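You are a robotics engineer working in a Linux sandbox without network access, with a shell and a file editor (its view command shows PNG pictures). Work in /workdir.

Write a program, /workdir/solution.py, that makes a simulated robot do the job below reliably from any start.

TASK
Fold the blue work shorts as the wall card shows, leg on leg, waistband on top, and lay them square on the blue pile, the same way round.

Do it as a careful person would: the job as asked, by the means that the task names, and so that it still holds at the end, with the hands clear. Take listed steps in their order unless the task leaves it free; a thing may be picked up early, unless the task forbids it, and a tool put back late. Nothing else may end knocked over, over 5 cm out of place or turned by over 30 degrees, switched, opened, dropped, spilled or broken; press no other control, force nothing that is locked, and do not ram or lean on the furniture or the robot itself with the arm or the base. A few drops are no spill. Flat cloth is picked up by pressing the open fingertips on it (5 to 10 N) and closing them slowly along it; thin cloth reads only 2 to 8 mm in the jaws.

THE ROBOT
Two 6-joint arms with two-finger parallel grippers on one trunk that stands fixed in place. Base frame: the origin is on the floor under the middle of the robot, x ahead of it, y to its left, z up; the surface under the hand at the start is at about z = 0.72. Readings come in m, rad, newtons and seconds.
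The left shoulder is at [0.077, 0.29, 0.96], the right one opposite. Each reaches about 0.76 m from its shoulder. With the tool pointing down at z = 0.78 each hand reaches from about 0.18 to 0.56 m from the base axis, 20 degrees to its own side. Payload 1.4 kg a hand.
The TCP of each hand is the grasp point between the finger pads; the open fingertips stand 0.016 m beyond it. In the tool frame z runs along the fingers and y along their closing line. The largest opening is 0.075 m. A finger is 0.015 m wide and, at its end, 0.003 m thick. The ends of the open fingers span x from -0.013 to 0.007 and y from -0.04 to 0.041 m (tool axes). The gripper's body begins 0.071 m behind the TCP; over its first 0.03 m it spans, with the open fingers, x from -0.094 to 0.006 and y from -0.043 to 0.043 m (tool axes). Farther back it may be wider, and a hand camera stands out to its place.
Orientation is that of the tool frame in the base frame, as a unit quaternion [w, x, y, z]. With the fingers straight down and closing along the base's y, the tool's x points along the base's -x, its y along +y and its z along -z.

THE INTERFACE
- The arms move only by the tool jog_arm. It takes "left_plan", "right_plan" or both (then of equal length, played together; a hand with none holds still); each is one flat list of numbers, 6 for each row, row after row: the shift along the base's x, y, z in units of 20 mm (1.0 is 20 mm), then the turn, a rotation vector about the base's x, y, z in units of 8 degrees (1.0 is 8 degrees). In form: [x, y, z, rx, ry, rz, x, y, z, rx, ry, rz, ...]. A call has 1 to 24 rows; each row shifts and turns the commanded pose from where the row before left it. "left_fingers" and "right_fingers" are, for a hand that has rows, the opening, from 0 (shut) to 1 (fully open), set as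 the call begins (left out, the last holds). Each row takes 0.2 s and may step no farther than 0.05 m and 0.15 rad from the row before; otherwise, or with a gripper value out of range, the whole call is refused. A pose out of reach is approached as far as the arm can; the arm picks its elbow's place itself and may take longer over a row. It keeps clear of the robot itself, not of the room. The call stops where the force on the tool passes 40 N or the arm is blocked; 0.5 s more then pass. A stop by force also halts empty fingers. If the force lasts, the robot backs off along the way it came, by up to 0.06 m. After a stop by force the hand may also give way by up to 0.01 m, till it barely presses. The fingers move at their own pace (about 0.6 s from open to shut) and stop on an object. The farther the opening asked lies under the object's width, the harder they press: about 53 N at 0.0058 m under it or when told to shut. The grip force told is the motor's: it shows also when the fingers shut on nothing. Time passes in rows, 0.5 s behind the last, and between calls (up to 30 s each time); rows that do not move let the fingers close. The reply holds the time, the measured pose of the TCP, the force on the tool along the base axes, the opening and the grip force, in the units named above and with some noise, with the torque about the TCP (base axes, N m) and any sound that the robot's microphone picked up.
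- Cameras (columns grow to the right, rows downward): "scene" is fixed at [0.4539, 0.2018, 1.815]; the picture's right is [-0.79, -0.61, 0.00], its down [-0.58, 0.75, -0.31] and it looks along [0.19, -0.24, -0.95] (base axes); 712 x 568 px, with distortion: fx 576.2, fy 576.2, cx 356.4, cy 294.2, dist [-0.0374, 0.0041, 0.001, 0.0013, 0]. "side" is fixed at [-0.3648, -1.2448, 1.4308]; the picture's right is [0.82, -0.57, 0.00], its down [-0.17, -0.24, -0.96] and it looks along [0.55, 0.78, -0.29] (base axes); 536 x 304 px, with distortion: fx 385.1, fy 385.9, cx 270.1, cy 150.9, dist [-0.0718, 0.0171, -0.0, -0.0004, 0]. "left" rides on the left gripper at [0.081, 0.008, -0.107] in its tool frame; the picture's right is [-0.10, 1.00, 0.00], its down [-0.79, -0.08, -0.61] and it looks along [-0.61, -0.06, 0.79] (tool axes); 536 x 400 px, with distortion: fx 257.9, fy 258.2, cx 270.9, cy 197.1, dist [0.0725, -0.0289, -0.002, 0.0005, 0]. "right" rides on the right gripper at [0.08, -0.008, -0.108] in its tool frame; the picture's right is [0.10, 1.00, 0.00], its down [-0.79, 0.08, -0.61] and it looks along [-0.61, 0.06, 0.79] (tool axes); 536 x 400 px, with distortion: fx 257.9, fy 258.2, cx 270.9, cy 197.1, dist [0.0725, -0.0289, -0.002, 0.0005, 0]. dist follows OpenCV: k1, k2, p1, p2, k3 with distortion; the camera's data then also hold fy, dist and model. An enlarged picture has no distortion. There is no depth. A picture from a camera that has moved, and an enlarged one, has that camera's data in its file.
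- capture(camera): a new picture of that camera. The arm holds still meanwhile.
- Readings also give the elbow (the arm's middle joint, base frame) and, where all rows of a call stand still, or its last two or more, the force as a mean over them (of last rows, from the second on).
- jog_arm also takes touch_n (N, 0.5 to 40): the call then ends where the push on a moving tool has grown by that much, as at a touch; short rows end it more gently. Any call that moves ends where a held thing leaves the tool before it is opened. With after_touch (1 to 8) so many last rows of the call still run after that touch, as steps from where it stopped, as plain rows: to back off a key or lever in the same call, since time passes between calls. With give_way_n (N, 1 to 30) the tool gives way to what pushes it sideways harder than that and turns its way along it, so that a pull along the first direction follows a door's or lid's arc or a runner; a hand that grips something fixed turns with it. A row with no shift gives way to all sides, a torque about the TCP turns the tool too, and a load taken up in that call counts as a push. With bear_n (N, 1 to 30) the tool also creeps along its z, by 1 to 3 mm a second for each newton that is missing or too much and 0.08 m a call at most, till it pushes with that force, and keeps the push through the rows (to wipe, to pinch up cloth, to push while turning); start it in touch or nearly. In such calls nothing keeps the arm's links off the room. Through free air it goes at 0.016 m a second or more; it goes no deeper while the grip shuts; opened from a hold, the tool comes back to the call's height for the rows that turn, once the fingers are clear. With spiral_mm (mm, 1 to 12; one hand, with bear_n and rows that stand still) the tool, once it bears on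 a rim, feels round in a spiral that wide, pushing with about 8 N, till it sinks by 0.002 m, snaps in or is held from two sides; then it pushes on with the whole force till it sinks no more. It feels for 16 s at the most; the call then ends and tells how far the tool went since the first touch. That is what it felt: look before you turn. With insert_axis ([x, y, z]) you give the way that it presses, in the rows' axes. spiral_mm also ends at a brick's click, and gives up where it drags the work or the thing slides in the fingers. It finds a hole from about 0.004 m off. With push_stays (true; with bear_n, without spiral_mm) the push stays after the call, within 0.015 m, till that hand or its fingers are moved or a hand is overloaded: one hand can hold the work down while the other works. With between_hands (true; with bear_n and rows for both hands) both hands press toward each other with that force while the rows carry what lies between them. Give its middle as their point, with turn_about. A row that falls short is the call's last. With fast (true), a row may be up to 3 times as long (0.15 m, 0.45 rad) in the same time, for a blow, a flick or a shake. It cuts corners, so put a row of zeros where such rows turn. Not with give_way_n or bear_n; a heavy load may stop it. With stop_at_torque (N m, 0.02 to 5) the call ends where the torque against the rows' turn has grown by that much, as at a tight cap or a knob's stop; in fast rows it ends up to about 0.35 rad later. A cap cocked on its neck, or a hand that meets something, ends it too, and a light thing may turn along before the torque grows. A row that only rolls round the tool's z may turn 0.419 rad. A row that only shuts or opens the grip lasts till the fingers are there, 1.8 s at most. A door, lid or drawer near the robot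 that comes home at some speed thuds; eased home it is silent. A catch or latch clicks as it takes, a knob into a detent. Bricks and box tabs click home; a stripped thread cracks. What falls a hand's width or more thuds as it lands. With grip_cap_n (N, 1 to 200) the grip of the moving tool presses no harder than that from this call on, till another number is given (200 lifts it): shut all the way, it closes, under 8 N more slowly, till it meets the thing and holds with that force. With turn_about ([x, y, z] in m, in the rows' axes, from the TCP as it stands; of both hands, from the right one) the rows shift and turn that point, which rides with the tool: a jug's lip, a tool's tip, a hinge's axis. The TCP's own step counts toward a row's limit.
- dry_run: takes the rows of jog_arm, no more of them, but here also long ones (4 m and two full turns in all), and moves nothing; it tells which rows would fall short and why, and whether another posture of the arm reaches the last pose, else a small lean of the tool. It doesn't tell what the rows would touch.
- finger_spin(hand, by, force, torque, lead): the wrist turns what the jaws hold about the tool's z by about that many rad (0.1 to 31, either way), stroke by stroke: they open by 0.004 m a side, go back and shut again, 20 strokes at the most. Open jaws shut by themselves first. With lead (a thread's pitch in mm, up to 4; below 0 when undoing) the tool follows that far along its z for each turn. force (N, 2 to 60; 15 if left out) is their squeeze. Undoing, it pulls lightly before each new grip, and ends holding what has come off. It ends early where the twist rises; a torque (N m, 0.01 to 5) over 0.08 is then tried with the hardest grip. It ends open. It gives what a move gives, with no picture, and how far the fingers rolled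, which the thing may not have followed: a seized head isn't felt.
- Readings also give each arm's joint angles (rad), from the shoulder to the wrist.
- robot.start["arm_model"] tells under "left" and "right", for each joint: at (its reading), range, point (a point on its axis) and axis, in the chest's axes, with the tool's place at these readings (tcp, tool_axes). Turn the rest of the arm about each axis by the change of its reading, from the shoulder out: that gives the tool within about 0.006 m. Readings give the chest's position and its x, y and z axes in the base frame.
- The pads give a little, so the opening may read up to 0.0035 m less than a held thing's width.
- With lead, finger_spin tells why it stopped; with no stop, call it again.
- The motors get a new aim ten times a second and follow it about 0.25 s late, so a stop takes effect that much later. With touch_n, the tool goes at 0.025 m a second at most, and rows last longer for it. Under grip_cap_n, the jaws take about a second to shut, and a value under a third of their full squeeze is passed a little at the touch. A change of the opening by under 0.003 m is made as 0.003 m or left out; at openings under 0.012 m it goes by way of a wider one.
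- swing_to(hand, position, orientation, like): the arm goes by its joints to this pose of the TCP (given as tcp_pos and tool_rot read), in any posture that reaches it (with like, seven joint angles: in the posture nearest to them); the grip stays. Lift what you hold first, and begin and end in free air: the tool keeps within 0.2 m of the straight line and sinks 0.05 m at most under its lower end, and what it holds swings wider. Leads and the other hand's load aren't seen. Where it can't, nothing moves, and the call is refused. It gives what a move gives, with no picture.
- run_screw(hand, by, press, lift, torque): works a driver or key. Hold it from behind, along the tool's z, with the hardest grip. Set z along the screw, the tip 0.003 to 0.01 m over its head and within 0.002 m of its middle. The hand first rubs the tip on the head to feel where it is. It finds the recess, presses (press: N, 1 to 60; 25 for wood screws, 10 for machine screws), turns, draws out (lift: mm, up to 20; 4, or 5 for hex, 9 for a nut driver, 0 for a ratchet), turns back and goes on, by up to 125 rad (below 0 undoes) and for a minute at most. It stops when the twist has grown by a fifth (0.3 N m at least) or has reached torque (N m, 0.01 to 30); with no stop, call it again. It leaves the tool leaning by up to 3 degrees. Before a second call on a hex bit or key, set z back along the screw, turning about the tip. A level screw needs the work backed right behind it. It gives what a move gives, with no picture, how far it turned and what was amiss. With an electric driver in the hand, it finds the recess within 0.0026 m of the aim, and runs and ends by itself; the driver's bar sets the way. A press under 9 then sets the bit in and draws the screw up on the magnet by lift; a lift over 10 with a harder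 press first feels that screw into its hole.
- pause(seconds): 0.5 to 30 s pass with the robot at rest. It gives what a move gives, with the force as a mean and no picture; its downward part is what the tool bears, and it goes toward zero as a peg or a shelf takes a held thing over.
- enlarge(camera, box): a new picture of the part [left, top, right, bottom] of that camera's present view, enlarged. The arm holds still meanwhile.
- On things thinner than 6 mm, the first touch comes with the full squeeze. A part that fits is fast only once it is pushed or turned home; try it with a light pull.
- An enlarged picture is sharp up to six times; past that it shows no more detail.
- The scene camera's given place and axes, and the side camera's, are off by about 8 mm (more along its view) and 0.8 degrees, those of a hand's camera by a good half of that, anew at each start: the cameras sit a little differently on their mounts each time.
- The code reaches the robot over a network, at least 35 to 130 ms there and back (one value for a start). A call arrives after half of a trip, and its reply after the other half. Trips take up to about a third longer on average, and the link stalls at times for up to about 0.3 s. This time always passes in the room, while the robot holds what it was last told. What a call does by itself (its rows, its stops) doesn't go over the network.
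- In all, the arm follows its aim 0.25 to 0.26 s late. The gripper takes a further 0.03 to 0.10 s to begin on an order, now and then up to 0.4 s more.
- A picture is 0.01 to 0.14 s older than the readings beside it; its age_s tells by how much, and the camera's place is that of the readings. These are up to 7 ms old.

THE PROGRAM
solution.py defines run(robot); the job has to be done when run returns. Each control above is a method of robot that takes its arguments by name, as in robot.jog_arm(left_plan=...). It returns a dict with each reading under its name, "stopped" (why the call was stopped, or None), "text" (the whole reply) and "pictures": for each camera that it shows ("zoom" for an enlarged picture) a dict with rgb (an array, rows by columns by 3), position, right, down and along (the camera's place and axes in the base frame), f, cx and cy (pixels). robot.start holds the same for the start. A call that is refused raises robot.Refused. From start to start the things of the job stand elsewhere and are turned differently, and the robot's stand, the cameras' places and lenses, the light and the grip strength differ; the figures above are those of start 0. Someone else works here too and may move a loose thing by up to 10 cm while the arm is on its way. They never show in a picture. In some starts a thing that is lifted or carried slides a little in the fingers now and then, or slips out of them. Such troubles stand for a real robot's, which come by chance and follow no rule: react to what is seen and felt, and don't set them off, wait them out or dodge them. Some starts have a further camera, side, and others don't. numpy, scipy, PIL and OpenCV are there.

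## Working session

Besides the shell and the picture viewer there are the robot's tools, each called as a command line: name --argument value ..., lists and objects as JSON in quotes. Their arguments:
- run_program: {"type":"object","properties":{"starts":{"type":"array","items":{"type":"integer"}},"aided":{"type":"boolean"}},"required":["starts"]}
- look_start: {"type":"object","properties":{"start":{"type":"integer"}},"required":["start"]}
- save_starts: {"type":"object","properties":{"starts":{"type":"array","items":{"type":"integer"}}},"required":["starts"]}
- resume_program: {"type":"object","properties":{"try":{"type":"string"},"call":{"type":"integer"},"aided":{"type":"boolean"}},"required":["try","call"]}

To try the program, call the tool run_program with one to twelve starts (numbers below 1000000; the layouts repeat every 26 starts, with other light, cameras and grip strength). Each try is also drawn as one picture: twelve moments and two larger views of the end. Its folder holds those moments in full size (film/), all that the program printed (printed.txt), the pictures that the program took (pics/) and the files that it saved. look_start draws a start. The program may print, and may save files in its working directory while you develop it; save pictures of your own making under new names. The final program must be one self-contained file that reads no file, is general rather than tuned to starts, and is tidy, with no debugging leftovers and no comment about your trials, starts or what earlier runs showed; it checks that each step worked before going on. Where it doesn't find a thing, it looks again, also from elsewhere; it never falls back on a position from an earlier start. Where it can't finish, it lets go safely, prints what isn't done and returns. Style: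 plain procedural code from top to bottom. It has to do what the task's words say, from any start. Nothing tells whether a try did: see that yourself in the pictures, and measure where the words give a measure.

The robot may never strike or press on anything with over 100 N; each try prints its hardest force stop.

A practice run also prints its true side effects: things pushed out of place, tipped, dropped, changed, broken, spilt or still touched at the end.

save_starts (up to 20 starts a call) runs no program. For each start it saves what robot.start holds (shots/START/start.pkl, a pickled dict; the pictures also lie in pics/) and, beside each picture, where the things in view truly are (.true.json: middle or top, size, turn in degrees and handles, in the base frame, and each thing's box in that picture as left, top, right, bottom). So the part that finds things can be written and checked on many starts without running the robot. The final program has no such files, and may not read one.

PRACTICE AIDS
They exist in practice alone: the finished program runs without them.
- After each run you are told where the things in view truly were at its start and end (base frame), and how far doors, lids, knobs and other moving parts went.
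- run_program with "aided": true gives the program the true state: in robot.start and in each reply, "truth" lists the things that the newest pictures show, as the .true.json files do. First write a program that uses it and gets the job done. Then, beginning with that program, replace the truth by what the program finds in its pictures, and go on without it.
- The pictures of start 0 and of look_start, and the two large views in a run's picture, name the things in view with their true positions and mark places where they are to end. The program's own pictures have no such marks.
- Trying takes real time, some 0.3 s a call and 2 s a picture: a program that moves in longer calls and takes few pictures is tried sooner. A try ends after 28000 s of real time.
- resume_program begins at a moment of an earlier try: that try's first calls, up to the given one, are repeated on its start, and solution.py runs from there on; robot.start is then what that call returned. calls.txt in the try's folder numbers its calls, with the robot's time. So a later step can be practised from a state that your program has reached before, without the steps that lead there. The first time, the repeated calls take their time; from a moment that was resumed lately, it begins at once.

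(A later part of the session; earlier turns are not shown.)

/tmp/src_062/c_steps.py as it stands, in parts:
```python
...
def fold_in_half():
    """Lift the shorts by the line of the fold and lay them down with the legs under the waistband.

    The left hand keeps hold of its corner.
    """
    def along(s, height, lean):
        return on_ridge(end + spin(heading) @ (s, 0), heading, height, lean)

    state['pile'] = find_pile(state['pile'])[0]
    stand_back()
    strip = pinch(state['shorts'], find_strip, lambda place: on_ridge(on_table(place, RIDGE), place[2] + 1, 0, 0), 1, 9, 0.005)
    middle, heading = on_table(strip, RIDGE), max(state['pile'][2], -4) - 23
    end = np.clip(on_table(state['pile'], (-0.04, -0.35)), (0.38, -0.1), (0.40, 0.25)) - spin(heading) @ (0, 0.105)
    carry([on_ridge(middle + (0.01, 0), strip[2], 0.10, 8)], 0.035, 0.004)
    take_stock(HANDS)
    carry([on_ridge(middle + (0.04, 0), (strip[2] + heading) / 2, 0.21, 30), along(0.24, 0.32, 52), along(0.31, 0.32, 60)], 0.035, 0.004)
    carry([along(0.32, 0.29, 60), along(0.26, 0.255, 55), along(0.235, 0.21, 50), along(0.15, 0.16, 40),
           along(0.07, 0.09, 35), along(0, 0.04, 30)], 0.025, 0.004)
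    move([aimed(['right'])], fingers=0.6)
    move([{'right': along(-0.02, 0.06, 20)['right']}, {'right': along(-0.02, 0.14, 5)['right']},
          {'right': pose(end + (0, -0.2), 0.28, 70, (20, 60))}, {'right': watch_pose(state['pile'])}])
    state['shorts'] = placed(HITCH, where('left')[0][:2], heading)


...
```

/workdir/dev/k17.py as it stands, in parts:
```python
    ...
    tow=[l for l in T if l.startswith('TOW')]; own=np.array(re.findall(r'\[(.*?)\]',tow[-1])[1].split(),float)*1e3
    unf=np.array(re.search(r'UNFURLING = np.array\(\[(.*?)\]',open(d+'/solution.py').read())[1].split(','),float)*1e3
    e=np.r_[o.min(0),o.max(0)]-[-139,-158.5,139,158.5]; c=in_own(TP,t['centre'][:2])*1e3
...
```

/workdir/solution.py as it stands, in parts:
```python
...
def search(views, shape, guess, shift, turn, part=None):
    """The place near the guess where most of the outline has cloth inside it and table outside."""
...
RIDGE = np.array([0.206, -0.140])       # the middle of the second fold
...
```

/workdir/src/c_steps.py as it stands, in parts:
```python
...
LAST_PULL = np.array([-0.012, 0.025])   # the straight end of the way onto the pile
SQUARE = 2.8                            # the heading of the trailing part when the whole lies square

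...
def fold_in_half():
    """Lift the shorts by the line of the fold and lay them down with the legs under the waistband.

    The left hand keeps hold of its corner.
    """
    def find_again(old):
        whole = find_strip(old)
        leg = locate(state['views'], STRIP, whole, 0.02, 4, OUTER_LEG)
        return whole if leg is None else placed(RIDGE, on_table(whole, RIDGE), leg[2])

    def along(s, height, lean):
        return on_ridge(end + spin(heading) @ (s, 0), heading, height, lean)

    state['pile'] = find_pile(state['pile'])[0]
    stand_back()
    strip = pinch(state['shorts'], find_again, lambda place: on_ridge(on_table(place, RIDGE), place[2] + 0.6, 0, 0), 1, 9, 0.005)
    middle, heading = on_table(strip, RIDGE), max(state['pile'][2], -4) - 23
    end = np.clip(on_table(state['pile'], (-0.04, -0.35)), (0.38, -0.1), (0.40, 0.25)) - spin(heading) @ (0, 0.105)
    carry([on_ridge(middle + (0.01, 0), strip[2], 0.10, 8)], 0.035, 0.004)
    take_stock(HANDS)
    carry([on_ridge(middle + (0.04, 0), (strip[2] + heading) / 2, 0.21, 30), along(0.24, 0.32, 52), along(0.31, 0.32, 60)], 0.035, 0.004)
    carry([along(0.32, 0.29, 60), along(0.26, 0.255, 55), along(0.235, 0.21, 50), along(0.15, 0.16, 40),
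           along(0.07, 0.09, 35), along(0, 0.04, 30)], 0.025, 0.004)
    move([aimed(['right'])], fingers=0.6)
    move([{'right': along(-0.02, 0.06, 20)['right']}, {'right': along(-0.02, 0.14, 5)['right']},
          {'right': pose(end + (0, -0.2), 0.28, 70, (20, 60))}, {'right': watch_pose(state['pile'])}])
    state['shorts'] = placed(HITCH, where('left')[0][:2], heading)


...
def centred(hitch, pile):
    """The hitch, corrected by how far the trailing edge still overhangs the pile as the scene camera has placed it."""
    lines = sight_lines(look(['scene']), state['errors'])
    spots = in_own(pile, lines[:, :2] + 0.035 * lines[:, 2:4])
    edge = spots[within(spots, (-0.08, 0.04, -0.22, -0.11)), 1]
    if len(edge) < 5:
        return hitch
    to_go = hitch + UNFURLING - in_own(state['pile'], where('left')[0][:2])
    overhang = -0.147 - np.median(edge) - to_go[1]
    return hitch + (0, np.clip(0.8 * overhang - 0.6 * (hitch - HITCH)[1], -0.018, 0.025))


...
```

View /workdir/out/a.png

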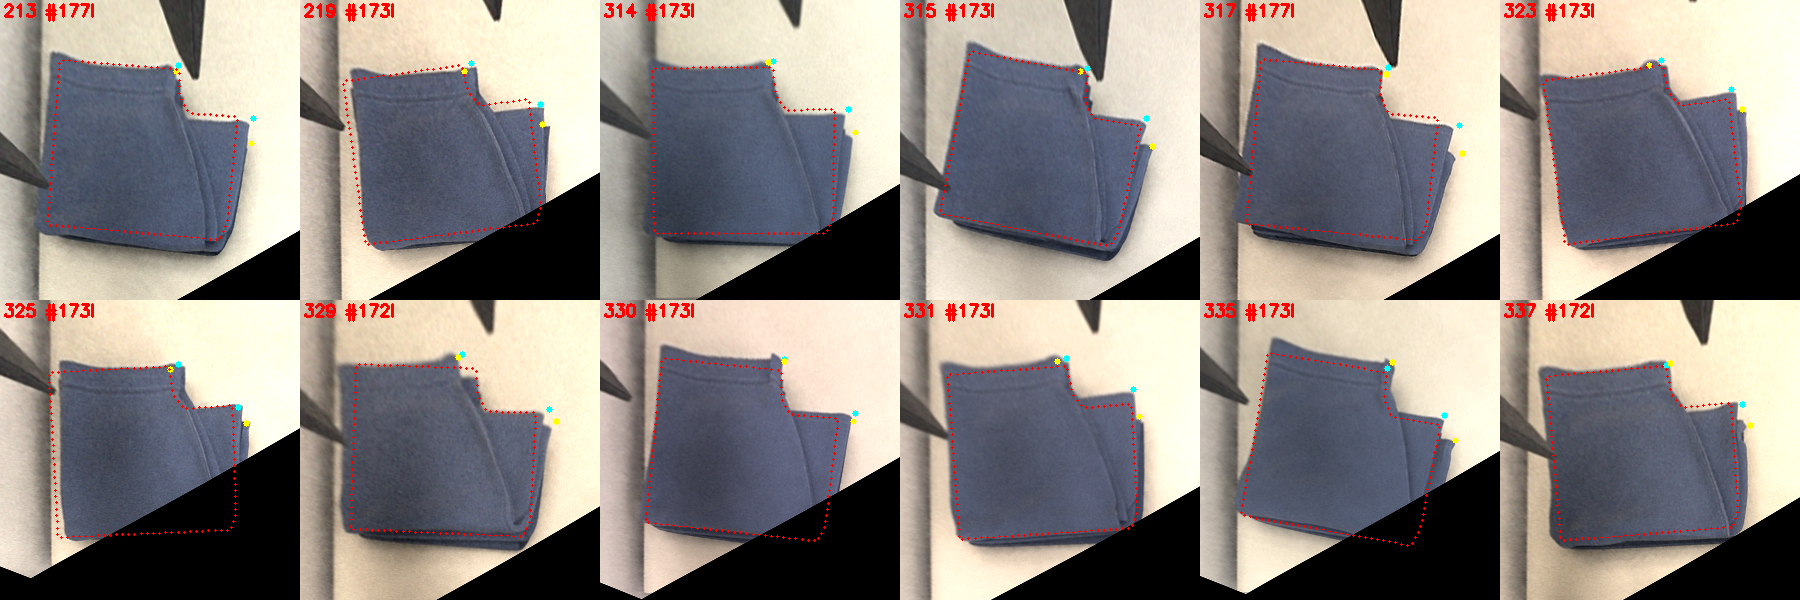

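```bash
cd /workdir && cat dev/k20.py; python dev/k20.py 063 069 072 076 077 2>&1 | tail -70
```

```text
import sys,glob,re,numpy as np
np.set_printoptions(precision=2,suppress=True,linewidth=200)
def spin(a): c,s=np.cos(np.radians(a)),np.sin(np.radians(a)); return np.array([[c,-s],[s,c]])
rows=[];names='uL vL uR vR u0L u0R wL wR strip lay xL yL Av Bv Bu est'.split()
for R in sys.argv[1:]:
  for d in sorted(glob.glob(f'/workdir/runs/{R}_*'),key=lambda s:int(s.split('start')[1])%26):
    T=open(d+'/log.txt').read().split('\n'); s=int(d.split('start')[1])
    def cs(l): return np.array(eval(re.search(r'(\[\[.*\]\])',l)[1]))
    g=lambda l,k:np.array(re.search(re.escape(k)+r' ?\[(.*?)\]',l)[1].replace(',',' ').split(),float)
    i0=[i for i,l in enumerate(T) if ' fold_in_half ' in l]
    lay=[l for l in T if 'LAYERS' in l]
    if not i0 or not lay: continue
    P=T[:i0[0]]; c=cs([l for l in P if ' TRUTH ' in l][-1])[:,:2]
    h=np.degrees(np.arctan2(*(c[2]-c[1])[::-1]))-14.2; own=lambda p:((p[:2]-c[1])@spin(h)+(0,-0.3185))*1e3
    pin={k:[l for l in P if re.match(r'#\d+ pinch .* %s p='%k,l)][-1] for k in 'lr'}; pre={k:[l for l in P if re.match(r'#\d+ press .* %s p='%k,l)][-1] for k in 'lr'}
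    e=[l for l in T if ' fold_in_half ' in l][4:6]; lh=np.degrees(np.arctan2(*(g(e[0],'p=')-g(e[1],'p='))[1::-1]))-90
    est=np.array(re.search(r'-> \[(.*?)\]',[l for l in P if 'locate find_strip' in l][-1])[1].split(),float)
    x=[*own(g(pin['l'],'p=')),*own(g(pin['r'],'p=')),own(g(pre['l'],'p='))[0],own(g(pre['r'],'p='))[0],*[float(pin[k].split('w=')[1])*1e3 for k in 'lr'],h,lh,*g(pin['l'],'p=')[:2]*1e3,((c[3]-c[2])@spin(h))[1]*1e3,*((c[0]-c[1])@spin(h))[::-1]*1e3,est[2]-h]
    y=g(lay[-1]," B'"); rows.append(x+[*y]); print(f'{R} {s:3d} L{s%26:2d}',' '.join(f'{v:6.1f}' for v in rows[-1]))
print(names); r=np.array(rows); y=r[:,-1]
X=np.c_[r[:,:-2],r[:,0]-r[:,2],r[:,4]-r[:,5]]; names+=['du','du0']
for k,n in enumerate(names): print(n,round(np.corrcoef(X[:,k],y)[0,1],2),end='; ')
import itertools
for m in (1,2,3):
  res=[]
  for c in itertools.combinations(range(len(names)),m):
    A=np.c_[X[:,c]-X[:,c].mean(0),np.ones(len(y))]; b=np.linalg.lstsq(A,y,rcond=None)[0]; res.append(((y-A@b).std(),[names[k] for k in c],b))
  print(); [print(round(a,1),n,b) for a,n,b in sorted(res,key=lambda t:t[0])[:4]]
print(y.mean(),y.std())
063  31 L 5  220.2  -49.5  211.3 -234.1  212.0  204.4    6.5    8.3  -10.4  -26.3  481.0  148.0   -1.1   13.9    3.6   -0.2   43.0 -161.0
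063  32 L 6  217.1  -41.3  215.6 -226.7  201.4  208.3    8.4    8.1  -12.0  -12.9  452.0  149.0    3.1   25.5   -0.3   -0.2   58.0 -141.0
063   9 L 9  214.5  -46.4  213.3 -228.6  205.2  206.8    8.3    6.5  -10.4  -21.1  448.0  154.0    3.6   28.2    4.0    0.2   65.0 -136.0
063  36 L10  221.3  -41.8  217.5 -227.3  206.2  208.4    7.2   10.9  -10.0  -21.6  460.0  157.0   -2.3   12.9    3.8    0.2   67.0 -130.0
063  11 L11  225.6  -48.2  215.3 -229.7  210.4  211.6    7.2    7.9   -8.5  -14.3  464.0  153.0   15.6   12.5    9.3    1.7   60.0 -142.0
063  39 L13  218.7  -48.0  209.7 -234.3  206.6  204.1    6.8    8.8  -11.2  -19.9  458.0  156.0   -2.5    9.8    3.2   -1.3   63.0 -134.0
063  41 L15  220.0  -40.9  215.6 -229.6  206.0  206.4    7.1    8.3  -11.5  -21.6  479.0  156.0    0.6   15.5    6.0   -0.4   56.0 -144.0
063  18 L18  220.5  -42.8  215.8 -231.8  209.4  207.0   10.1    8.2  -10.5  -27.7  456.0  150.0   -9.1   22.4   -0.1   -1.5   57.0 -147.0
063  45 L19  213.9  -41.1  215.6 -225.6  206.8  206.5    6.3    7.2  -11.8  -18.0  454.0  152.0   11.3   29.5    9.2    0.0   52.0 -148.0
063  23 L23  221.0  -55.6  220.6 -236.4  211.8  212.0    6.0    8.1   -8.1  -27.1  457.0  145.0   -0.7    2.8    5.7   -2.5   67.0 -125.0
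063  24 L24  214.6  -42.6  214.9 -226.0  205.3  205.9    8.0    7.2  -12.7  -18.3  458.0  149.0    6.2   26.5   -0.8    0.2   56.0 -142.0
063  25 L25  219.0  -46.1  219.7 -229.9  207.9  209.7    8.3    7.3  -10.3  -16.6  458.0  137.0  -13.2   17.4    0.9   -1.4   63.0 -136.0
069 263 L 3  217.6  -41.8  214.8 -226.1  206.3  209.4    7.5    9.0  -12.9  -27.6  461.0  149.0    6.8   19.9    1.6    0.2   57.0 -145.0
069 213 L 5  214.9  -39.7  217.7 -226.4  206.0  209.1    8.1    6.7  -10.7  -24.7  477.0  149.0    9.5   19.0    3.5    0.5   53.0 -152.0
069 219 L11  228.2  -45.8  217.5 -231.4  208.4  210.1    8.3    8.3   -8.5  -14.0  472.0  159.0   13.6   10.7   10.5    1.1   58.0 -147.0
072 313 L 1  177.8  -48.5  172.6 -233.4  166.7  164.7    8.6    8.1  -10.3  -19.3  460.0  150.0    3.0   19.2   -0.4   -0.9   56.0 -148.0
072 314 L 2  186.2  -49.9  189.4 -237.2  178.1  179.1    7.3    6.5  -11.8  -21.4  456.0  147.0   12.5   32.6    9.5    1.0   60.0 -145.0
072 315 L 3  175.9  -48.9  172.4 -237.6  167.9  164.6    9.2    9.9  -10.2  -27.8  459.0  151.0    2.0   25.9   -2.7   -1.3   56.0 -144.0
072 317 L 5  182.2  -55.9  180.4 -239.4  175.3  173.0    7.5    8.7  -10.8  -26.7  484.0  149.0  -13.2   20.8    2.2   -0.5   54.0 -144.0
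072 321 L 9  179.8  -60.1  174.7 -242.8  168.7  166.6    6.8    8.0   -8.5  -20.3  450.0  160.0   -9.5   19.5    2.1   -0.9   53.0 -143.0
072 322 L10  189.9  -47.5  183.5 -230.3  177.7  174.2    6.8    7.7  -10.0  -22.1  462.0  151.0   14.4   29.9   14.0   -1.0   63.0 -137.0
072 323 L11  192.7  -51.0  178.8 -234.2  177.7  173.0    7.2    8.6   -7.3  -15.3  463.0  158.0   13.8   21.0   14.5   -1.0   62.0 -140.0
072 325 L13  189.0  -49.4  185.8 -240.2  177.1  179.6    9.0   11.1  -10.5  -19.5  455.0  157.0    0.5   22.0   14.2   -0.1   65.0 -130.0
072 330 L18  179.8  -56.8  174.4 -241.5  171.7  166.2    7.9    7.0   -9.9  -27.6  458.0  150.0   -7.9   21.9    3.3   -1.8   60.0 -140.0
072 331 L19  177.1  -45.6  171.7 -232.1  164.8  164.9    6.8    6.5  -11.0  -17.6  460.0  151.0    8.3   32.3    3.9   -0.8   61.0 -140.0
072 335 L23  191.5  -69.7  180.6 -250.8  178.4  173.0    8.7    5.3   -7.7  -27.3  463.0  141.0  -10.4   -7.0   15.1   -0.8   63.0 -134.0
072 337 L25  177.7  -57.0  176.5 -240.8  166.7  167.5    8.6    6.3   -9.6  -15.9  453.0  142.0  -17.0   18.2   -0.1   -2.6   56.0 -142.0
076 314 L 2  223.6  -49.5  216.7 -234.4  209.1  206.1    8.2    8.6  -11.3  -21.6  461.0  146.0   -6.1   11.0    3.9   -0.1   53.0 -152.0
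076 315 L 3  220.1  -41.9  215.1 -226.5  208.3  207.2    6.8    7.8  -12.6  -27.9  462.0  146.0    6.2   25.7    0.4   -0.2   59.0 -144.0
076 317 L 5  225.6  -44.0  212.6 -229.1  208.3  204.2    9.6    7.0  -11.3  -26.1  494.0  149.0    3.1   20.6    1.0    0.2   49.0 -159.0
076 321 L 9  223.2  -50.2  210.9 -230.6  209.8  205.6    7.0    8.4   -7.9  -19.6  457.0  154.0   -5.6   15.3    0.9   -0.5   54.0 -145.0
076 322 L10  223.6  -38.3  216.9 -224.3  210.6  208.8    7.1    6.2  -10.0  -20.9  458.0  157.0   14.8   19.5    6.7    0.9   59.0 -143.0
076 323 L11  226.8  -45.1  215.4 -230.5  210.8  211.1    7.8   10.7   -9.6  -14.6  468.0  161.0    7.4    8.7    9.7   -0.1   68.0 -132.0
076 325 L13  214.0  -44.9  211.0 -231.0  203.9  203.9    6.9    7.8  -11.2  -19.6  454.0  157.0   -0.4   15.5    1.0   -0.2   60.0 -136.0
076 329 L17  223.3  -48.7  214.9 -228.5  210.6  208.3    6.8    6.8  -10.8  -23.0  458.0  142.0   -2.9   14.5    1.3   -0.4   48.0 -162.0
076 330 L18  218.9  -45.1  214.7 -231.0  206.6  207.0    7.9    6.6  -10.5  -27.8  456.0  151.0   -4.8   25.1    3.5   -0.8   60.0 -141.0
076 331 L19  220.1  -40.7  217.0 -228.4  206.9  208.5    8.6    8.3  -12.0  -18.7  461.0  153.0   12.2   17.4    9.6    0.4   61.0 -141.0
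076 332 L20  220.2  -41.8  215.4 -229.7  206.8  207.7    8.2    7.8  -11.8  -25.3  461.0  153.0    4.3   16.1    3.8   -0.1   62.0 -141.0
077 314 L 2  221.3  -45.3  216.7 -234.9  210.9  210.7    7.8    7.1  -11.4  -20.9  456.0  147.0    9.0   13.7    7.4    0.8   54.0 -150.0
077 315 L 3  216.3  -43.9  214.3 -231.8  207.3  206.6    9.5    8.5  -11.1  -28.3  459.0  148.0    4.7   15.9    3.0    0.0   61.0 -142.0
077 317 L 5  218.8  -42.6  215.2 -228.2  209.8  207.6    7.5    6.7  -11.7  -26.3  489.0  151.0    1.9   17.7    1.5   -0.1   53.0 -154.0
077 213 L 5  213.7  -41.5  215.6 -230.3  203.6  208.8    8.4    8.1  -10.4  -24.9  479.0  153.0    2.2   16.3    0.1   -0.2   53.0 -154.0
077 323 L11  222.3  -44.0  212.4 -230.0  207.1  208.3    6.7    8.6  -10.6  -14.8  465.0  156.0   11.4   15.8    8.2    0.6   61.0 -141.0
077 219 L11  225.1  -45.2  217.8 -234.5  209.4  211.2    6.9    8.6   -8.7  -14.6  467.0  160.0   13.6    6.9   12.1    1.2   57.0 -141.0
077 325 L13  213.3  -43.4  210.1 -231.7  204.2  205.6    9.9    8.1  -11.3  -19.0  455.0  156.0    3.5   15.9    2.9    0.2   60.0 -135.0
077 329 L17  220.8  -46.0  213.0 -229.9  207.4  205.6    8.4    8.7  -12.3  -22.9  464.0  146.0   -3.7   16.7    1.5   -0.9   46.0 -161.0
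077 330 L18  219.3  -44.6  216.4 -234.2  205.2  208.1    7.9    7.9  -10.4  -27.3  458.0  151.0   -2.7   22.1    4.1   -0.5   55.0 -149.0
077 331 L19  216.7  -40.7  215.3 -227.4  206.6  209.4    7.9    8.3  -12.6  -17.7  458.0  156.0    9.8   22.1    7.4    0.2   62.0 -139.0
077 335 L23  225.3  -61.2  215.9 -241.9  211.3  209.3    8.7    5.6  -11.8  -27.7  468.0  152.0   -9.2   -7.3   13.8   -0.3   65.0 -136.0
077 337 L25  217.6  -45.6  217.9 -232.0  205.6  208.5    7.6    8.4   -9.3  -16.3  455.0  143.0   -7.9   11.7    3.2   -1.3   57.0 -145.0
['uL', 'vL', 'uR', 'vR', 'u0L', 'u0R', 'wL', 'wR', 'strip', 'lay', 'xL', 'yL', 'Av', 'Bv', 'Bu', 'est']
uL -0.16; vL -0.22; uR -0.14; vR -0.24; u0L -0.17; u0R -0.13; wL -0.06; wR 0.2; strip 0.25; lay 0.22; xL -0.45; yL 0.28; Av -0.01; Bv -0.18; Bu 0.37; est -0.17; du -0.08; du0 -0.22; 
7.1 ['xL'] [  -0.37 -143.2 ]
7.4 ['Bu'] [   0.64 -143.2 ]
7.6 ['yL'] [   0.43 -143.2 ]
7.7 ['strip'] [   1.5 -143.2]

6.5 ['xL', 'Bu'] [  -0.37    0.65 -143.2 ]
6.7 ['xL', 'yL'] [  -0.38    0.46 -143.2 ]
6.8 ['xL', 'Bv'] [  -0.41   -0.27 -143.2 ]
6.9 ['strip', 'xL'] [   1.35   -0.36 -143.2 ]

6.3 ['wR', 'xL', 'Bu'] [   1.36   -0.37    0.65 -143.2 ]
6.3 ['xL', 'Bu', 'est'] [  -0.33    0.76   -2.01 -143.2 ]
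6.3 ['xL', 'yL', 'Bu'] [  -0.38    0.31    0.53 -143.2 ]
6.3 ['xL', 'yL', 'Bv'] [  -0.42    0.47   -0.28 -143.2 ]
-143.2 7.957386505631105
```

```bash
cd /workdir && grep -n "fold_in_half\|find_again\|press \|pinch \|find_strip" runs/077_start329/log.txt | tail -32 | cut -c1-230
```

```text
91:#66 press        t=86.1 r p=[ 0.222 -0.153  0.725] e=[-1. -2.  2.] r=[-0.  0.  0.] z=[-0.11 -0.   -0.99] F=[-1.2, 0.7, 6.3] w=0.0
105:#80 locate find_again ['s', 'l', 'r'] guess [ 0.418 -0.226 84.008] -> [ 0.451 -0.229 87.67 ] agree 0.76 differ 0.00 doubt [0.087 0.084 0.551] n 45
106:#80 locate find_again ['s', 'l', 'r'] guess [  0.552  -0.123 109.146] -> [  0.559  -0.121 109.563] agree 1.00 differ 0.00 doubt [0.042 0.041 0.442] n 113
107:#81 press        t=101.1 l p=[0.28  0.229 0.723] e=[ 1.  0. -0.] r=[ 0. -0. -0.] z=[ 0.01  0.   -1.  ] F=[-0.8, -0.5, 1.3] w=0.0448
108:#81 press        t=101.1 r p=[ 0.258 -0.191  0.726] e=[1. 0. 1.] r=[ 0. -0.  0.] z=[ 0.09  0.01 -1.  ] F=[-0.5, 0.4, 2.2] w=0.0445
109:#82 press        t=103.0 l p=[0.281 0.229 0.721] e=[ 1.  0. -2.] r=[ 1. -0. -0.] z=[ 0.01  0.01 -1.  ] F=[-2.0, -0.3, 10.1] w=0.0445
110:#82 press        t=103.0 r p=[ 0.259 -0.192  0.724] e=[ 1. -0. -1.] r=[ 0. -0.  0.] z=[ 0.09  0.01 -1.  ] F=[-2.1, 0.3, 11.8] w=0.0445
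111:#83 pinch        t=104.6 l p=[0.291 0.228 0.721] e=[12. -1. -2.] r=[ 0. -2. -1.] z=[ 0.04  0.01 -1.  ] F=[-0.3, -0.8, 9.2] w=0.003
112:#83 pinch        t=104.6 r p=[ 0.261 -0.192  0.723] e=[ 3. -1. -2.] r=[-1. -0.  0.] z=[ 0.09  0.   -1.  ] F=[-2.2, 0.9, 10.9] w=0.0023
135:#99 locate find_strip ['s', 'l', 'r'] guess [ 0.339 -0.232 96.772] -> [ 0.341 -0.23  95.749] agree 0.97 differ 0.01 doubt [0.038 0.05  0.153] n 490
140:#103 locate find_strip ['s', 'l', 'r'] guess [ 0.341 -0.23  95.749] -> [ 0.346 -0.231 97.24 ] agree 0.85 differ 0.03 doubt [0.038 0.029 0.172] n 514
141:#104 press        t=128.0 l p=[0.349 0.124 0.723] e=[-3.  1. -0.] r=[-0.  0. -0.] z=[-0. -0. -1.] F=[-2.0, 0.8, 3.1] w=0.0
142:#104 press        t=128.0 r p=[ 0.57  -0.131  0.729] e=[4. 1. 6.] r=[ 0. -1. -0.] z=[ 0.06  0.02 -1.  ] F=[2.9, 1.5, -0.4] w=0.0
143:#105 press        t=130.1 l p=[0.349 0.124 0.722] e=[-3.  1. -1.] r=[-0.  0. -0.] z=[-0. -0. -1.] F=[-1.2, 0.3, 5.9] w=0.0
144:#105 press        t=130.1 r p=[ 0.57  -0.131  0.728] e=[5. 1. 5.] r=[ 0. -1. -0.] z=[ 0.06  0.02 -1.  ] F=[-3.2, -1.5, 4.6] w=0.0
180:#125 locate find_strip ['s', 'l', 'r'] guess [  0.258   0.24  -12.   ] -> [  0.261   0.24  -13.425] agree 0.97 differ 0.00 doubt [0.038 0.029 0.113] n 592
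192:#136 locate find_strip ['s', 'l', 'r'] guess [  0.261   0.24  -13.425] -> [  0.259   0.239 -13.282] agree 0.73 differ 0.00 doubt [0.042 0.018 0.086] n 506
193:#136 locate find_again ['s', 'l', 'r'] guess [  0.259   0.239 -13.282] -> [  0.259   0.238 -13.142] agree 0.72 differ 0.00 doubt [0.056 0.037 0.194] n 217
194:#137 press        t=167.1 l p=[0.451 0.157 0.724] e=[ 0. -1.  1.] r=[-0. -0.  0.] z=[-0.02 -0.09 -1.  ] F=[-1.0, -0.6, 1.9] w=0.0749
195:#137 press        t=167.1 r p=[ 0.406 -0.045  0.729] e=[1. 2. 6.] r=[ 0.  0. -0.] z=[ 0.07  0.34 -0.94] F=[0.8, -0.1, 4.1] w=0.0749
196:#138 press        t=169.1 l p=[0.452 0.154 0.72 ] e=[ 1. -3. -3.] r=[-1.  0.  0.] z=[-0.02 -0.11 -0.99] F=[-3.1, 1.5, 8.8] w=0.0749
197:#138 press        t=169.1 r p=[ 0.407 -0.043  0.729] e=[2. 4. 6.] r=[ 0.  0. -0.] z=[ 0.07  0.34 -0.94] F=[-3.3, -2.8, 9.5] w=0.0749
198:#139 pinch        t=174.9 l p=[0.464 0.146 0.72 ] e=[ 13. -12.  -3.] r=[-3. -2.  0.] z=[ 0.01 -0.14 -0.99] F=[-1.9, 1.2, 12.5] w=0.0084
199:#139 pinch        t=174.9 r p=[ 0.417 -0.032  0.729] e=[12. 15.  6.] r=[ 2. -2. -0.] z=[ 0.1   0.37 -0.92] F=[-3.8, -3.2, 12.1] w=0.0087
200:#140 fold_in_half t=176.1 l p=[0.461 0.152 0.785] e=[ -1.  -5. -35.] r=[-1.  1.  0.] z=[ 0.1  -0.12 -0.99] F=[1.0, -0.5, -2.1] w=0.008
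201:#140 fold_in_half t=176.1 r p=[ 0.413 -0.04   0.794] e=[ -1.   7. -26.] r=[0. 1. 0.] z=[ 0.19  0.31 -0.93] F=[-2.0, -1.8, -2.0] w=0.008
202:#141 fold_in_half t=179.6 l p=[ 0.664 -0.006  1.027] e=[ -7.   1. -13.] r=[ 1.  3. -1.] z=[ 0.73 -0.42 -0.54] F=[-5.5, 1.6, -2.9] w=0.0076
203:#141 fold_in_half t=179.6 r p=[ 0.585 -0.197  1.033] e=[-1.  3. -7.] r=[0. 2. 1.] z=[ 0.87 -0.   -0.49] F=[5.0, 2.5, -0.6] w=0.008
204:#142 fold_in_half t=184.7 l p=[0.387 0.116 0.766] e=[-0. -1.  6.] r=[-0. -1. -1.] z=[ 0.43 -0.29 -0.85] F=[-3.5, -1.5, 0.9] w=0.0076
205:#142 fold_in_half t=184.7 r p=[ 0.308 -0.071  0.768] e=[5. 4. 8.] r=[ 0. -1.  0.] z=[ 0.58  0.13 -0.81] F=[1.3, 0.8, 1.4] w=0.008
206:#143 fold_in_half t=185.7 r p=[ 0.307 -0.071  0.768] e=[4. 4. 8.] r=[ 1. -1. -0.] z=[ 0.58  0.13 -0.81] F=[0.7, 0.1, 1.1] w=0.0448
207:#144 fold_in_half t=189.2 r p=[ 0.382 -0.016  1.036] e=[ 2. -3.  6.] r=[-0. -1.  0.] z=[ 0.21  0.42 -0.88] F=[-4.2, -5.0, -4.5] w=0.0448
```

```bash
cd /workdir && cat > dev/k31.py <<'E'
import sys,glob,re,numpy as np,pickle,collections
np.set_printoptions(precision=2,suppress=True,linewidth=200)
g=lambda l,k:np.array(re.search(re.escape(k)+r' ?\[(.*?)\]',l)[1].replace(',',' ').split(),float)
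D=collections.defaultdict(list)
for d in sorted(glob.glob('/workdir/runs/0[4-9]*_start*')):
    try: T=open(d+'/log.txt').read().split('\n')
    except: continue
    lay=[l for l in T if 'LAYERS' in l]; src=open(d+'/solution.py').read()
    if not lay or 'RESUME=' in src: continue
    m=re.search(r'on_ridge\(on_table\(place, RIDGE\), place\[2\]( [+-] [\d.]+)?',src); off=float((m[1] or '0').replace(' ','')) if m else np.nan
    s=int(d.split('start')[1]); sv=[l for l in T if l.startswith('survey')]
    home,pile=[np.array(x.split(),float) for x in re.findall(r'\[(.*?)\]',sv[0])] if sv else (np.zeros(3),)*2
    D[s%26].append((d.split('/')[-1][:3],off,g(lay[-1]," B'")[1],home,pile))
for k in sorted(D): print(k,D[k][-1][3],D[k][-1][4],' '.join(f'{r}({o}):{b:.0f}' for r,o,b,_,_ in D[k]))
E
python dev/k31.py
```

```text
0 [ 0.17 -0.03 -1.29] [0.4  0.53 6.77] 046(0.0):-143 050(1.2):-138 057(1.0):-132 062(1.0):-142
1 [ 0.22 -0.05  2.96] [0.48 0.51 3.93] 050(1.2):-138 052(1.0):-153 072(0.6):-148
2 [ 0.22 -0.13  0.53] [0.41 0.45 1.77] 046(0.0):-164 050(1.2):-143 052(1.0):-146 072(0.6):-145 076(0.3):-152 077(0.6):-150
3 [0.24 0.   2.57] [ 0.49  0.53 -9.42] 050(1.2):-140 052(1.0):-141 057(1.0):-143 069(0.6):-145 072(0.6):-144 075(0.0):-155 076(0.3):-144 077(0.6):-142
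4 [ 0.27  0.07 -0.52] [0.47 0.63 3.68] 046(0.0):-149 052(1.0):-149
5 [ 0.31  0.03 -0.96] [ 0.48  0.57 -3.33] 050(1.2):-161 051(1.0):-155 057(1.0):-147 063(0.6):-161 069(0.6):-152 072(0.6):-144 075(0.0):-167 076(0.3):-159 077(0.6):-154 077(0.6):-154
6 [ 0.22 -0.03 -0.95] [ 0.41  0.52 10.07] 050(1.2):-133 051(1.0):-145 063(0.6):-141
7 [ 0.22  0.01 -1.55] [ 0.42  0.56 -6.24] 051(1.0):-153 052(1.0):-140
8 [ 0.21 -0.02 -0.34] [0.42 0.5  4.01] 046(0.0):-144 052(1.0):-141
9 [0.25 0.02 1.73] [0.38 0.61 2.5 ] 046(0.0):-159 050(1.2):-142 052(1.0):-155 057(1.0):-149 062(1.0):-151 062(1.0):-150 063(0.6):-136 072(0.6):-143 076(0.3):-145
10 [ 0.21 -0.03 -2.37] [0.35 0.53 2.82] 050(1.2):-135 063(0.6):-130 072(0.6):-137 076(0.3):-143
11 [ 0.18  0.05 -0.15] [0.39 0.56 8.8 ] 052(1.0):-127 057(1.0):-127 062(1.0):-115 063(0.6):-142 069(0.6):-147 072(0.6):-140 075(0.0):-132 076(0.3):-132 077(0.6):-141 077(0.6):-141
12 [ 0.18 -0.06 -0.39] [  0.42   0.44 -10.56] 046(0.0):-142 050(1.2):-153
13 [ 0.23 -0.09  1.48] [0.33 0.47 3.92] 046(0.0):-143 052(1.0):-143 063(0.6):-134 072(0.6):-130 075(0.0):-132 076(0.3):-136 077(0.6):-135
14 [ 0.21 -0.03  0.47] [ 0.36  0.5  -0.3 ] 046(0.0):-164 052(1.0):-151
15 [ 0.27 -0.15  2.14] [0.39 0.42 1.4 ] 046(0.0):-154 050(1.2):-141 063(0.6):-144
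16 [0.21 0.01 2.03] [0.35 0.56 2.84] 046(0.0):-149 052(1.0):-146
17 [ 0.23 -0.06 -0.03] [ 0.43  0.47 -0.83] 046(0.0):-164 052(1.0):-152 076(0.3):-162 077(0.6):-161
18 [ 0.2  -0.09  2.05] [ 0.36  0.48 -4.44] 046(0.0):-157 050(1.2):-151 057(1.0):-147 062(1.0):-155 062(1.0):-149 063(0.6):-147 072(0.6):-140 076(0.3):-141 077(0.6):-149
19 [ 0.2   0.08 -1.15] [0.41 0.6  4.84] 050(1.2):-140 062(1.0):-134 063(0.6):-148 072(0.6):-140 075(0.0):-138 076(0.3):-141 077(0.6):-139
20 [ 0.24  0.02 -1.58] [ 0.43  0.56 -2.71] 062(1.0):-147 076(0.3):-141
21 [ 0.28 -0.12 -0.  ] [0.4  0.44 0.49] 062(1.0):-145
23 [0.18 0.02 2.06] [ 0.35  0.57 -8.15] 054(1.0):-139 054(1.0):-132 062(1.0):-133 063(0.6):-125 072(0.6):-134 075(0.0):-136 077(0.6):-136
24 [ 0.21 -0.15  1.37] [0.37 0.42 3.78] 062(1.0):-141 063(0.6):-142
25 [ 0.21 -0.13 -1.94] [0.43 0.4  5.91] 062(1.0):-152 063(0.6):-136 072(0.6):-142 075(0.0):-141 077(0.6):-145
```

```bash
cd /workdir && python - <<'E'
p='src/c_steps.py'; s=open(p).read()
s=s.replace('place[2] + 0.6, 0, 0)','place[2] + 1, 0, 0)').replace('SQUARE = 2.8 ','SQUARE = 3.4 ').replace('overhang = -0.147 -','overhang = -0.145 -')
open(p,'w').write(s)
E
python dev/mk.py final; cp solution.py /tmp/final_3.py; rm -rf /tmp/src_078; cp -r src /tmp/src_078; python -m pyflakes solution.py 2>&1 | head; grep -n "SQUARE =\|place\[2\] + 1, 0\|overhang = " solution.py
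```

```text
python3.13: No module named pyflakes
595:SQUARE = 3.4                            # the heading of the trailing part when the whole lies square
787:    strip = pinch(state['shorts'], find_again, lambda place: on_ridge(on_table(place, RIDGE), place[2] + 1, 0, 0), 1, 9, 0.005)
861:    overhang = -0.145 - np.median(edge) - to_go[1]
```

run_program --starts '[416,417,418,419,420,421,422,423,424,425,426,427]'

```text
start 416: the program ran to its end; ended at 224 s after 173 calls; force stops 0; side effects: none; picture: runs/078_start416/film.png
truly, at the start (base frame, m): blue work shorts middle [0.415, -0.03, 0.723], its own corners (two of the hem, then the upper outer ends) [[0.185, 0.293, 0.727], [0.169, -0.341, 0.727], [0.651, -0.234, 0.727], [0.661, 0.158, 0.731]], the middle of its top edge [0.657, -0.036, 0.722], 100% lying open
truly, at the end (base frame, m): blue work shorts middle [0.387, 0.546, 0.761], its own corners (two of the hem, then the upper outer ends) [[0.461, 0.382, 0.758], [0.491, 0.39, 0.758], [0.543, 0.489, 0.756], [0.541, 0.505, 0.77]], the middle of its top edge [0.525, 0.686, 0.759], 31% lying open; folded blue work shorts middle [0.408, 0.53, 0.744], turned -83.0 degrees; folded blue work shorts middle [0.39, 0.53, 0.728], turned -86.0 degrees
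truly, parts that move: door lever turns from 0 (shut) to 40 (open) degrees: -0 at the start, -0 to -0 on the way, -0 at the end
The shorts lie folded on the pile.

start 417: the program ran to its end; ended at 217 s after 173 calls; force stops 0; side effects: none; picture: runs/078_start417/film.png
truly, at the start (base frame, m): blue work shorts middle [0.457, -0.032, 0.723], its own corners (two of the hem, then the upper outer ends) [[0.203, 0.272, 0.727], [0.236, -0.361, 0.726], [0.708, -0.218, 0.727], [0.688, 0.174, 0.731]], the middle of its top edge [0.699, -0.02, 0.722], 100% lying open; folded blue work shorts middle [0.486, 0.506, 0.744], turned -86.0 degrees
truly, at the end (base frame, m): blue work shorts middle [0.456, 0.524, 0.761], its own corners (two of the hem, then the upper outer ends) [[0.528, 0.357, 0.758], [0.548, 0.364, 0.76], [0.612, 0.466, 0.756], [0.607, 0.472, 0.77]], the middle of its top edge [0.602, 0.66, 0.763], 31% lying open; folded blue work shorts middle [0.486, 0.506, 0.744], turned -86.0 degrees; folded blue work shorts middle [0.467, 0.505, 0.728], turned -89.0 degrees
truly, parts that move: door lever turns from 0 (shut) to 40 (open) degrees: -0 at the start, -0 to -0 on the way, -0 at the end
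The shorts lie folded on the pile.

start 418: the program ran to its end; ended at 232 s after 173 calls; force stops 0; side effects: none; picture: runs/078_start418/film.png
truly, at the start (base frame, m): blue work shorts middle [0.459, -0.123, 0.723], its own corners (two of the hem, then the upper outer ends) [[0.221, 0.194, 0.726], [0.222, -0.441, 0.726], [0.701, -0.321, 0.727], [0.7, 0.072, 0.731]], the middle of its top edge [0.701, -0.123, 0.722], 100% lying open
truly, at the end (base frame, m): blue work shorts middle [0.397, 0.462, 0.761], its own corners (two of the hem, then the upper outer ends) [[0.464, 0.292, 0.756], [0.489, 0.297, 0.758], [0.548, 0.402, 0.756], [0.546, 0.41, 0.774]], the middle of its top edge [0.544, 0.594, 0.765], 31% lying open; folded blue work shorts middle [0.419, 0.443, 0.744], turned -89.0 degrees; folded blue work shorts middle [0.4, 0.44, 0.728], turned -91.0 degrees; door lever middle [-0.011, 0.666, 1.021], turned to -0.0 degrees (shut 0.0, open 40.0)
truly, parts that move: door lever turns from 0 (shut) to 40 (open) degrees: -0 at the start, -0 to -0 on the way, -0 at the end
The shorts lie folded on the pile.

start 419: the program ran to its end; ended at 219 s after 173 calls; force stops 0; side effects: none; picture: runs/078_start419/film.png
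truly, at the start (base frame, m): blue work shorts middle [0.477, 0.014, 0.723], its own corners (two of the hem, then the upper outer ends) [[0.225, 0.32, 0.726], [0.254, -0.314, 0.726], [0.727, -0.173, 0.727], [0.709, 0.219, 0.731]], the middle of its top edge [0.719, 0.025, 0.722], 100% lying open; folded blue work shorts middle [0.489, 0.534, 0.744], turned -99.0 degrees; folded blue work shorts middle [0.473, 0.544, 0.728], turned -102.0 degrees
truly, at the end (base frame, m): blue work shorts middle [0.48, 0.57, 0.761], its own corners (two of the hem, then the upper outer ends) [[0.513, 0.393, 0.754], [0.538, 0.386, 0.755], [0.625, 0.487, 0.757], [0.626, 0.503, 0.77]], the middle of its top edge [0.641, 0.683, 0.755], 31% lying open; folded blue work shorts middle [0.489, 0.534, 0.744], turned -99.0 degrees; folded blue work shorts middle [0.473, 0.544, 0.728], turned -102.0 degrees
truly, parts that move: door lever turns from 0 (shut) to 40 (open) degrees: -0 at the start, -0 to -0 on the way, -0 at the end
The shorts lie folded on the pile.

start 420: the program ran to its end; ended at 240 s after 173 calls; force stops 0; side effects: none; picture: runs/078_start420/film.png
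truly, at the start (base frame, m): blue work shorts middle [0.503, 0.071, 0.723], its own corners (two of the hem, then the upper outer ends) [[0.268, 0.39, 0.727], [0.262, -0.244, 0.726], [0.743, -0.13, 0.727], [0.746, 0.263, 0.731]], the middle of its top edge [0.745, 0.069, 0.722], 100% lying open
truly, at the end (base frame, m): blue work shorts middle [0.446, 0.645, 0.761], its own corners (two of the hem, then the upper outer ends) [[0.509, 0.472, 0.76], [0.536, 0.487, 0.761], [0.599, 0.581, 0.757], [0.592, 0.595, 0.773]], the middle of its top edge [0.599, 0.775, 0.762], 32% lying open; folded blue work shorts middle [0.471, 0.628, 0.744], turned -86.0 degrees; folded blue work shorts middle [0.452, 0.627, 0.728], turned -89.0 degrees; door lever middle [-0.011, 0.866, 1.021], turned to -0.0 degrees (shut 0.0, open 40.0)
truly, parts that move: door lever turns from 0 (shut) to 40 (open) degrees: -0 at the start, -0 to -0 on the way, -0 at the end
The shorts lie folded on the pile.

start 421: the program ran to its end; ended at 242 s after 186 calls; force stops 0; side effects: none; picture: runs/078_start421/film.png
truly, at the start (base frame, m): blue work shorts middle [0.548, 0.026, 0.723], its own corners (two of the hem, then the upper outer ends) [[0.315, 0.346, 0.727], [0.306, -0.288, 0.727], [0.787, -0.176, 0.727], [0.792, 0.217, 0.731]], the middle of its top edge [0.79, 0.022, 0.722], 100% lying open; folded blue work shorts middle [0.485, 0.569, 0.744], turned -93.0 degrees; 22 mm equal elbow middle [0.604, -0.496, 1.048], turned -106.0 degrees
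truly, at the end (base frame, m): blue work shorts middle [0.465, 0.594, 0.761], its own corners (two of the hem, then the upper outer ends) [[0.509, 0.409, 0.753], [0.525, 0.418, 0.755], [0.619, 0.528, 0.757], [0.609, 0.532, 0.77]], the middle of its top edge [0.625, 0.72, 0.763], 32% lying open; folded blue work shorts middle [0.485, 0.569, 0.744], turned -93.0 degrees; folded blue work shorts middle [0.464, 0.572, 0.728], turned -96.0 degrees; door lever middle [0.039, 0.816, 1.021], turned to -0.0 degrees (shut 0.0, open 40.0)
truly, parts that move: door lever turns from 0 (shut) to 40 (open) degrees: -0 at the start, -0 to -0 on the way, -0 at the end
The shorts lie folded on the pile.

start 422: the program ran to its end; ended at 225 s after 173 calls; force stops 0; side effects: none; picture: runs/078_start422/film.png
truly, at the start (base frame, m): blue work shorts middle [0.464, -0.032, 0.723], its own corners (two of the hem, then the upper outer ends) [[0.233, 0.29, 0.726], [0.22, -0.344, 0.726], [0.701, -0.235, 0.727], [0.709, 0.157, 0.731]], the middle of its top edge [0.706, -0.037, 0.722], 100% lying open
truly, at the end (base frame, m): blue work shorts middle [0.391, 0.541, 0.761], its own corners (two of the hem, then the upper outer ends) [[0.469, 0.373, 0.771], [0.497, 0.393, 0.766], [0.553, 0.52, 0.755], [0.552, 0.508, 0.766]], the middle of its top edge [0.516, 0.695, 0.772], 32% lying open; folded blue work shorts middle [0.418, 0.518, 0.744], turned -80.0 degrees; folded blue work shorts middle [0.401, 0.52, 0.728], turned -83.0 degrees; door lever middle [-0.011, 0.766, 1.021], turned to -0.0 degrees (shut 0.0, open 40.0)
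truly, parts that move: door lever turns from 0 (shut) to 40 (open) degrees: -0 at the start, -0 to -0 on the way, -0 at the end
The shorts lie folded on the pile.

start 423: the program ran to its end; ended at 226 s after 173 calls; force stops 0; side effects: none; picture: runs/078_start423/film.png
truly, at the start (base frame, m): blue work shorts middle [0.461, 0.01, 0.723], its own corners (two of the hem, then the upper outer ends) [[0.231, 0.332, 0.726], [0.216, -0.302, 0.726], [0.698, -0.194, 0.727], [0.706, 0.199, 0.731]], the middle of its top edge [0.703, 0.004, 0.722], 100% lying open; folded blue work shorts middle [0.422, 0.562, 0.744], turned -96.0 degrees
truly, at the end (base frame, m): blue work shorts middle [0.412, 0.587, 0.761], its own corners (two of the hem, then the upper outer ends) [[0.452, 0.405, 0.757], [0.464, 0.411, 0.764], [0.561, 0.51, 0.755], [0.553, 0.512, 0.772]], the middle of its top edge [0.58, 0.697, 0.767], 31% lying open; folded blue work shorts middle [0.422, 0.562, 0.744], turned -96.0 degrees; folded blue work shorts middle [0.403, 0.57, 0.728], turned -99.0 degrees; door lever middle [-0.011, 0.816, 1.021], turned to -0.0 degrees (shut 0.0, open 40.0)
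truly, parts that move: door lever turns from 0 (shut) to 40 (open) degrees: -0 at the start, -0 to -0 on the way, -0 at the end
The shorts lie folded on the pile.

start 424: the program ran to its end; ended at 221 s after 173 calls; force stops 0; side effects: none; picture: runs/078_start424/film.png
truly, at the start (base frame, m): blue work shorts middle [0.447, -0.024, 0.723], its own corners (two of the hem, then the upper outer ends) [[0.211, 0.294, 0.726], [0.208, -0.34, 0.726], [0.688, -0.223, 0.727], [0.689, 0.169, 0.731]], the middle of its top edge [0.689, -0.025, 0.722], 100% lying open
truly, at the end (base frame, m): blue work shorts middle [0.402, 0.521, 0.761], its own corners (two of the hem, then the upper outer ends) [[0.475, 0.354, 0.757], [0.495, 0.363, 0.759], [0.551, 0.458, 0.756], [0.558, 0.477, 0.769]], the middle of its top edge [0.545, 0.655, 0.757], 31% lying open; folded blue work shorts middle [0.419, 0.497, 0.744], turned -86.0 degrees; folded blue work shorts middle [0.4, 0.496, 0.728], turned -89.0 degrees
truly, parts that move: door lever turns from 0 (shut) to 40 (open) degrees: -0 at the start, -0 to -0 on the way, -0 at the end
The shorts lie folded on the pile.

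start 425: the program ran to its end; ended at 228 s after 173 calls; force stops 0; side effects: none; picture: runs/078_start425/film.png
truly, at the start (base frame, m): blue work shorts middle [0.496, 0.024, 0.723], its own corners (two of the hem, then the upper outer ends) [[0.252, 0.336, 0.726], [0.264, -0.298, 0.726], [0.741, -0.17, 0.727], [0.733, 0.223, 0.731]], the middle of its top edge [0.738, 0.028, 0.722], 100% lying open
truly, at the end (base frame, m): blue work shorts middle [0.38, 0.615, 0.761], its own corners (two of the hem, then the upper outer ends) [[0.47, 0.456, 0.758], [0.486, 0.468, 0.762], [0.528, 0.57, 0.754], [0.533, 0.555, 0.761]], the middle of its top edge [0.519, 0.748, 0.772], 31% lying open; folded blue work shorts middle [0.388, 0.592, 0.744], turned -88.0 degrees; folded blue work shorts middle [0.369, 0.589, 0.728], turned -91.0 degrees; door lever middle [-0.011, 0.816, 1.021], turned to -0.0 degrees (shut 0.0, open 40.0)
truly, parts that move: door lever turns from 0 (shut) to 40 (open) degrees: -0 at the start, -0 to -0 on the way, -0 at the end
The shorts lie folded on the pile.

start 426: the program ran to its end; ended at 229 s after 173 calls; force stops 0; side effects: none; picture: runs/078_start426/film.png
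truly, at the start (base frame, m): blue work shorts middle [0.441, -0.037, 0.723], its own corners (two of the hem, then the upper outer ends) [[0.216, 0.289, 0.726], [0.191, -0.345, 0.726], [0.675, -0.245, 0.727], [0.689, 0.148, 0.731]], the middle of its top edge [0.683, -0.046, 0.722], 100% lying open; folded blue work shorts middle [0.345, 0.532, 0.744], turned -87.0 degrees
truly, at the end (base frame, m): blue work shorts middle [0.325, 0.552, 0.761], its own corners (two of the hem, then the upper outer ends) [[0.385, 0.388, 0.754], [0.413, 0.383, 0.763], [0.478, 0.488, 0.758], [0.472, 0.497, 0.771]], the middle of its top edge [0.479, 0.68, 0.759], 31% lying open; folded blue work shorts middle [0.345, 0.532, 0.744], turned -87.0 degrees; folded blue work shorts middle [0.325, 0.53, 0.728], turned -90.0 degrees
truly, parts that move: door lever turns from 0 (shut) to 40 (open) degrees: -0 at the start, -0 to -0 on the way, -0 at the end
The shorts lie folded on the pile.

start 427: the program ran to its end; ended at 225 s after 173 calls; force stops 0; side effects: none; picture: runs/078_start427/film.png
truly, at the start (base frame, m): blue work shorts middle [0.421, 0.045, 0.723], its own corners (two of the hem, then the upper outer ends) [[0.183, 0.362, 0.726], [0.183, -0.272, 0.726], [0.663, -0.153, 0.727], [0.662, 0.24, 0.731]], the middle of its top edge [0.663, 0.045, 0.722], 100% lying open; folded blue work shorts middle [0.394, 0.563, 0.744], turned -82.0 degrees
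truly, at the end (base frame, m): blue work shorts middle [0.368, 0.577, 0.761], its own corners (two of the hem, then the upper outer ends) [[0.434, 0.409, 0.752], [0.474, 0.417, 0.762], [0.522, 0.52, 0.759], [0.516, 0.54, 0.77]], the middle of its top edge [0.509, 0.714, 0.757], 31% lying open; folded blue work shorts middle [0.394, 0.564, 0.744], turned -82.0 degrees; folded blue work shorts middle [0.376, 0.564, 0.728], turned -84.0 degrees
truly, parts that move: door lever turns from 0 (shut) to 40 (open) degrees: -0 at the start, -0 to -0 on the way, -0 at the end
The shorts lie folded on the pile.
```

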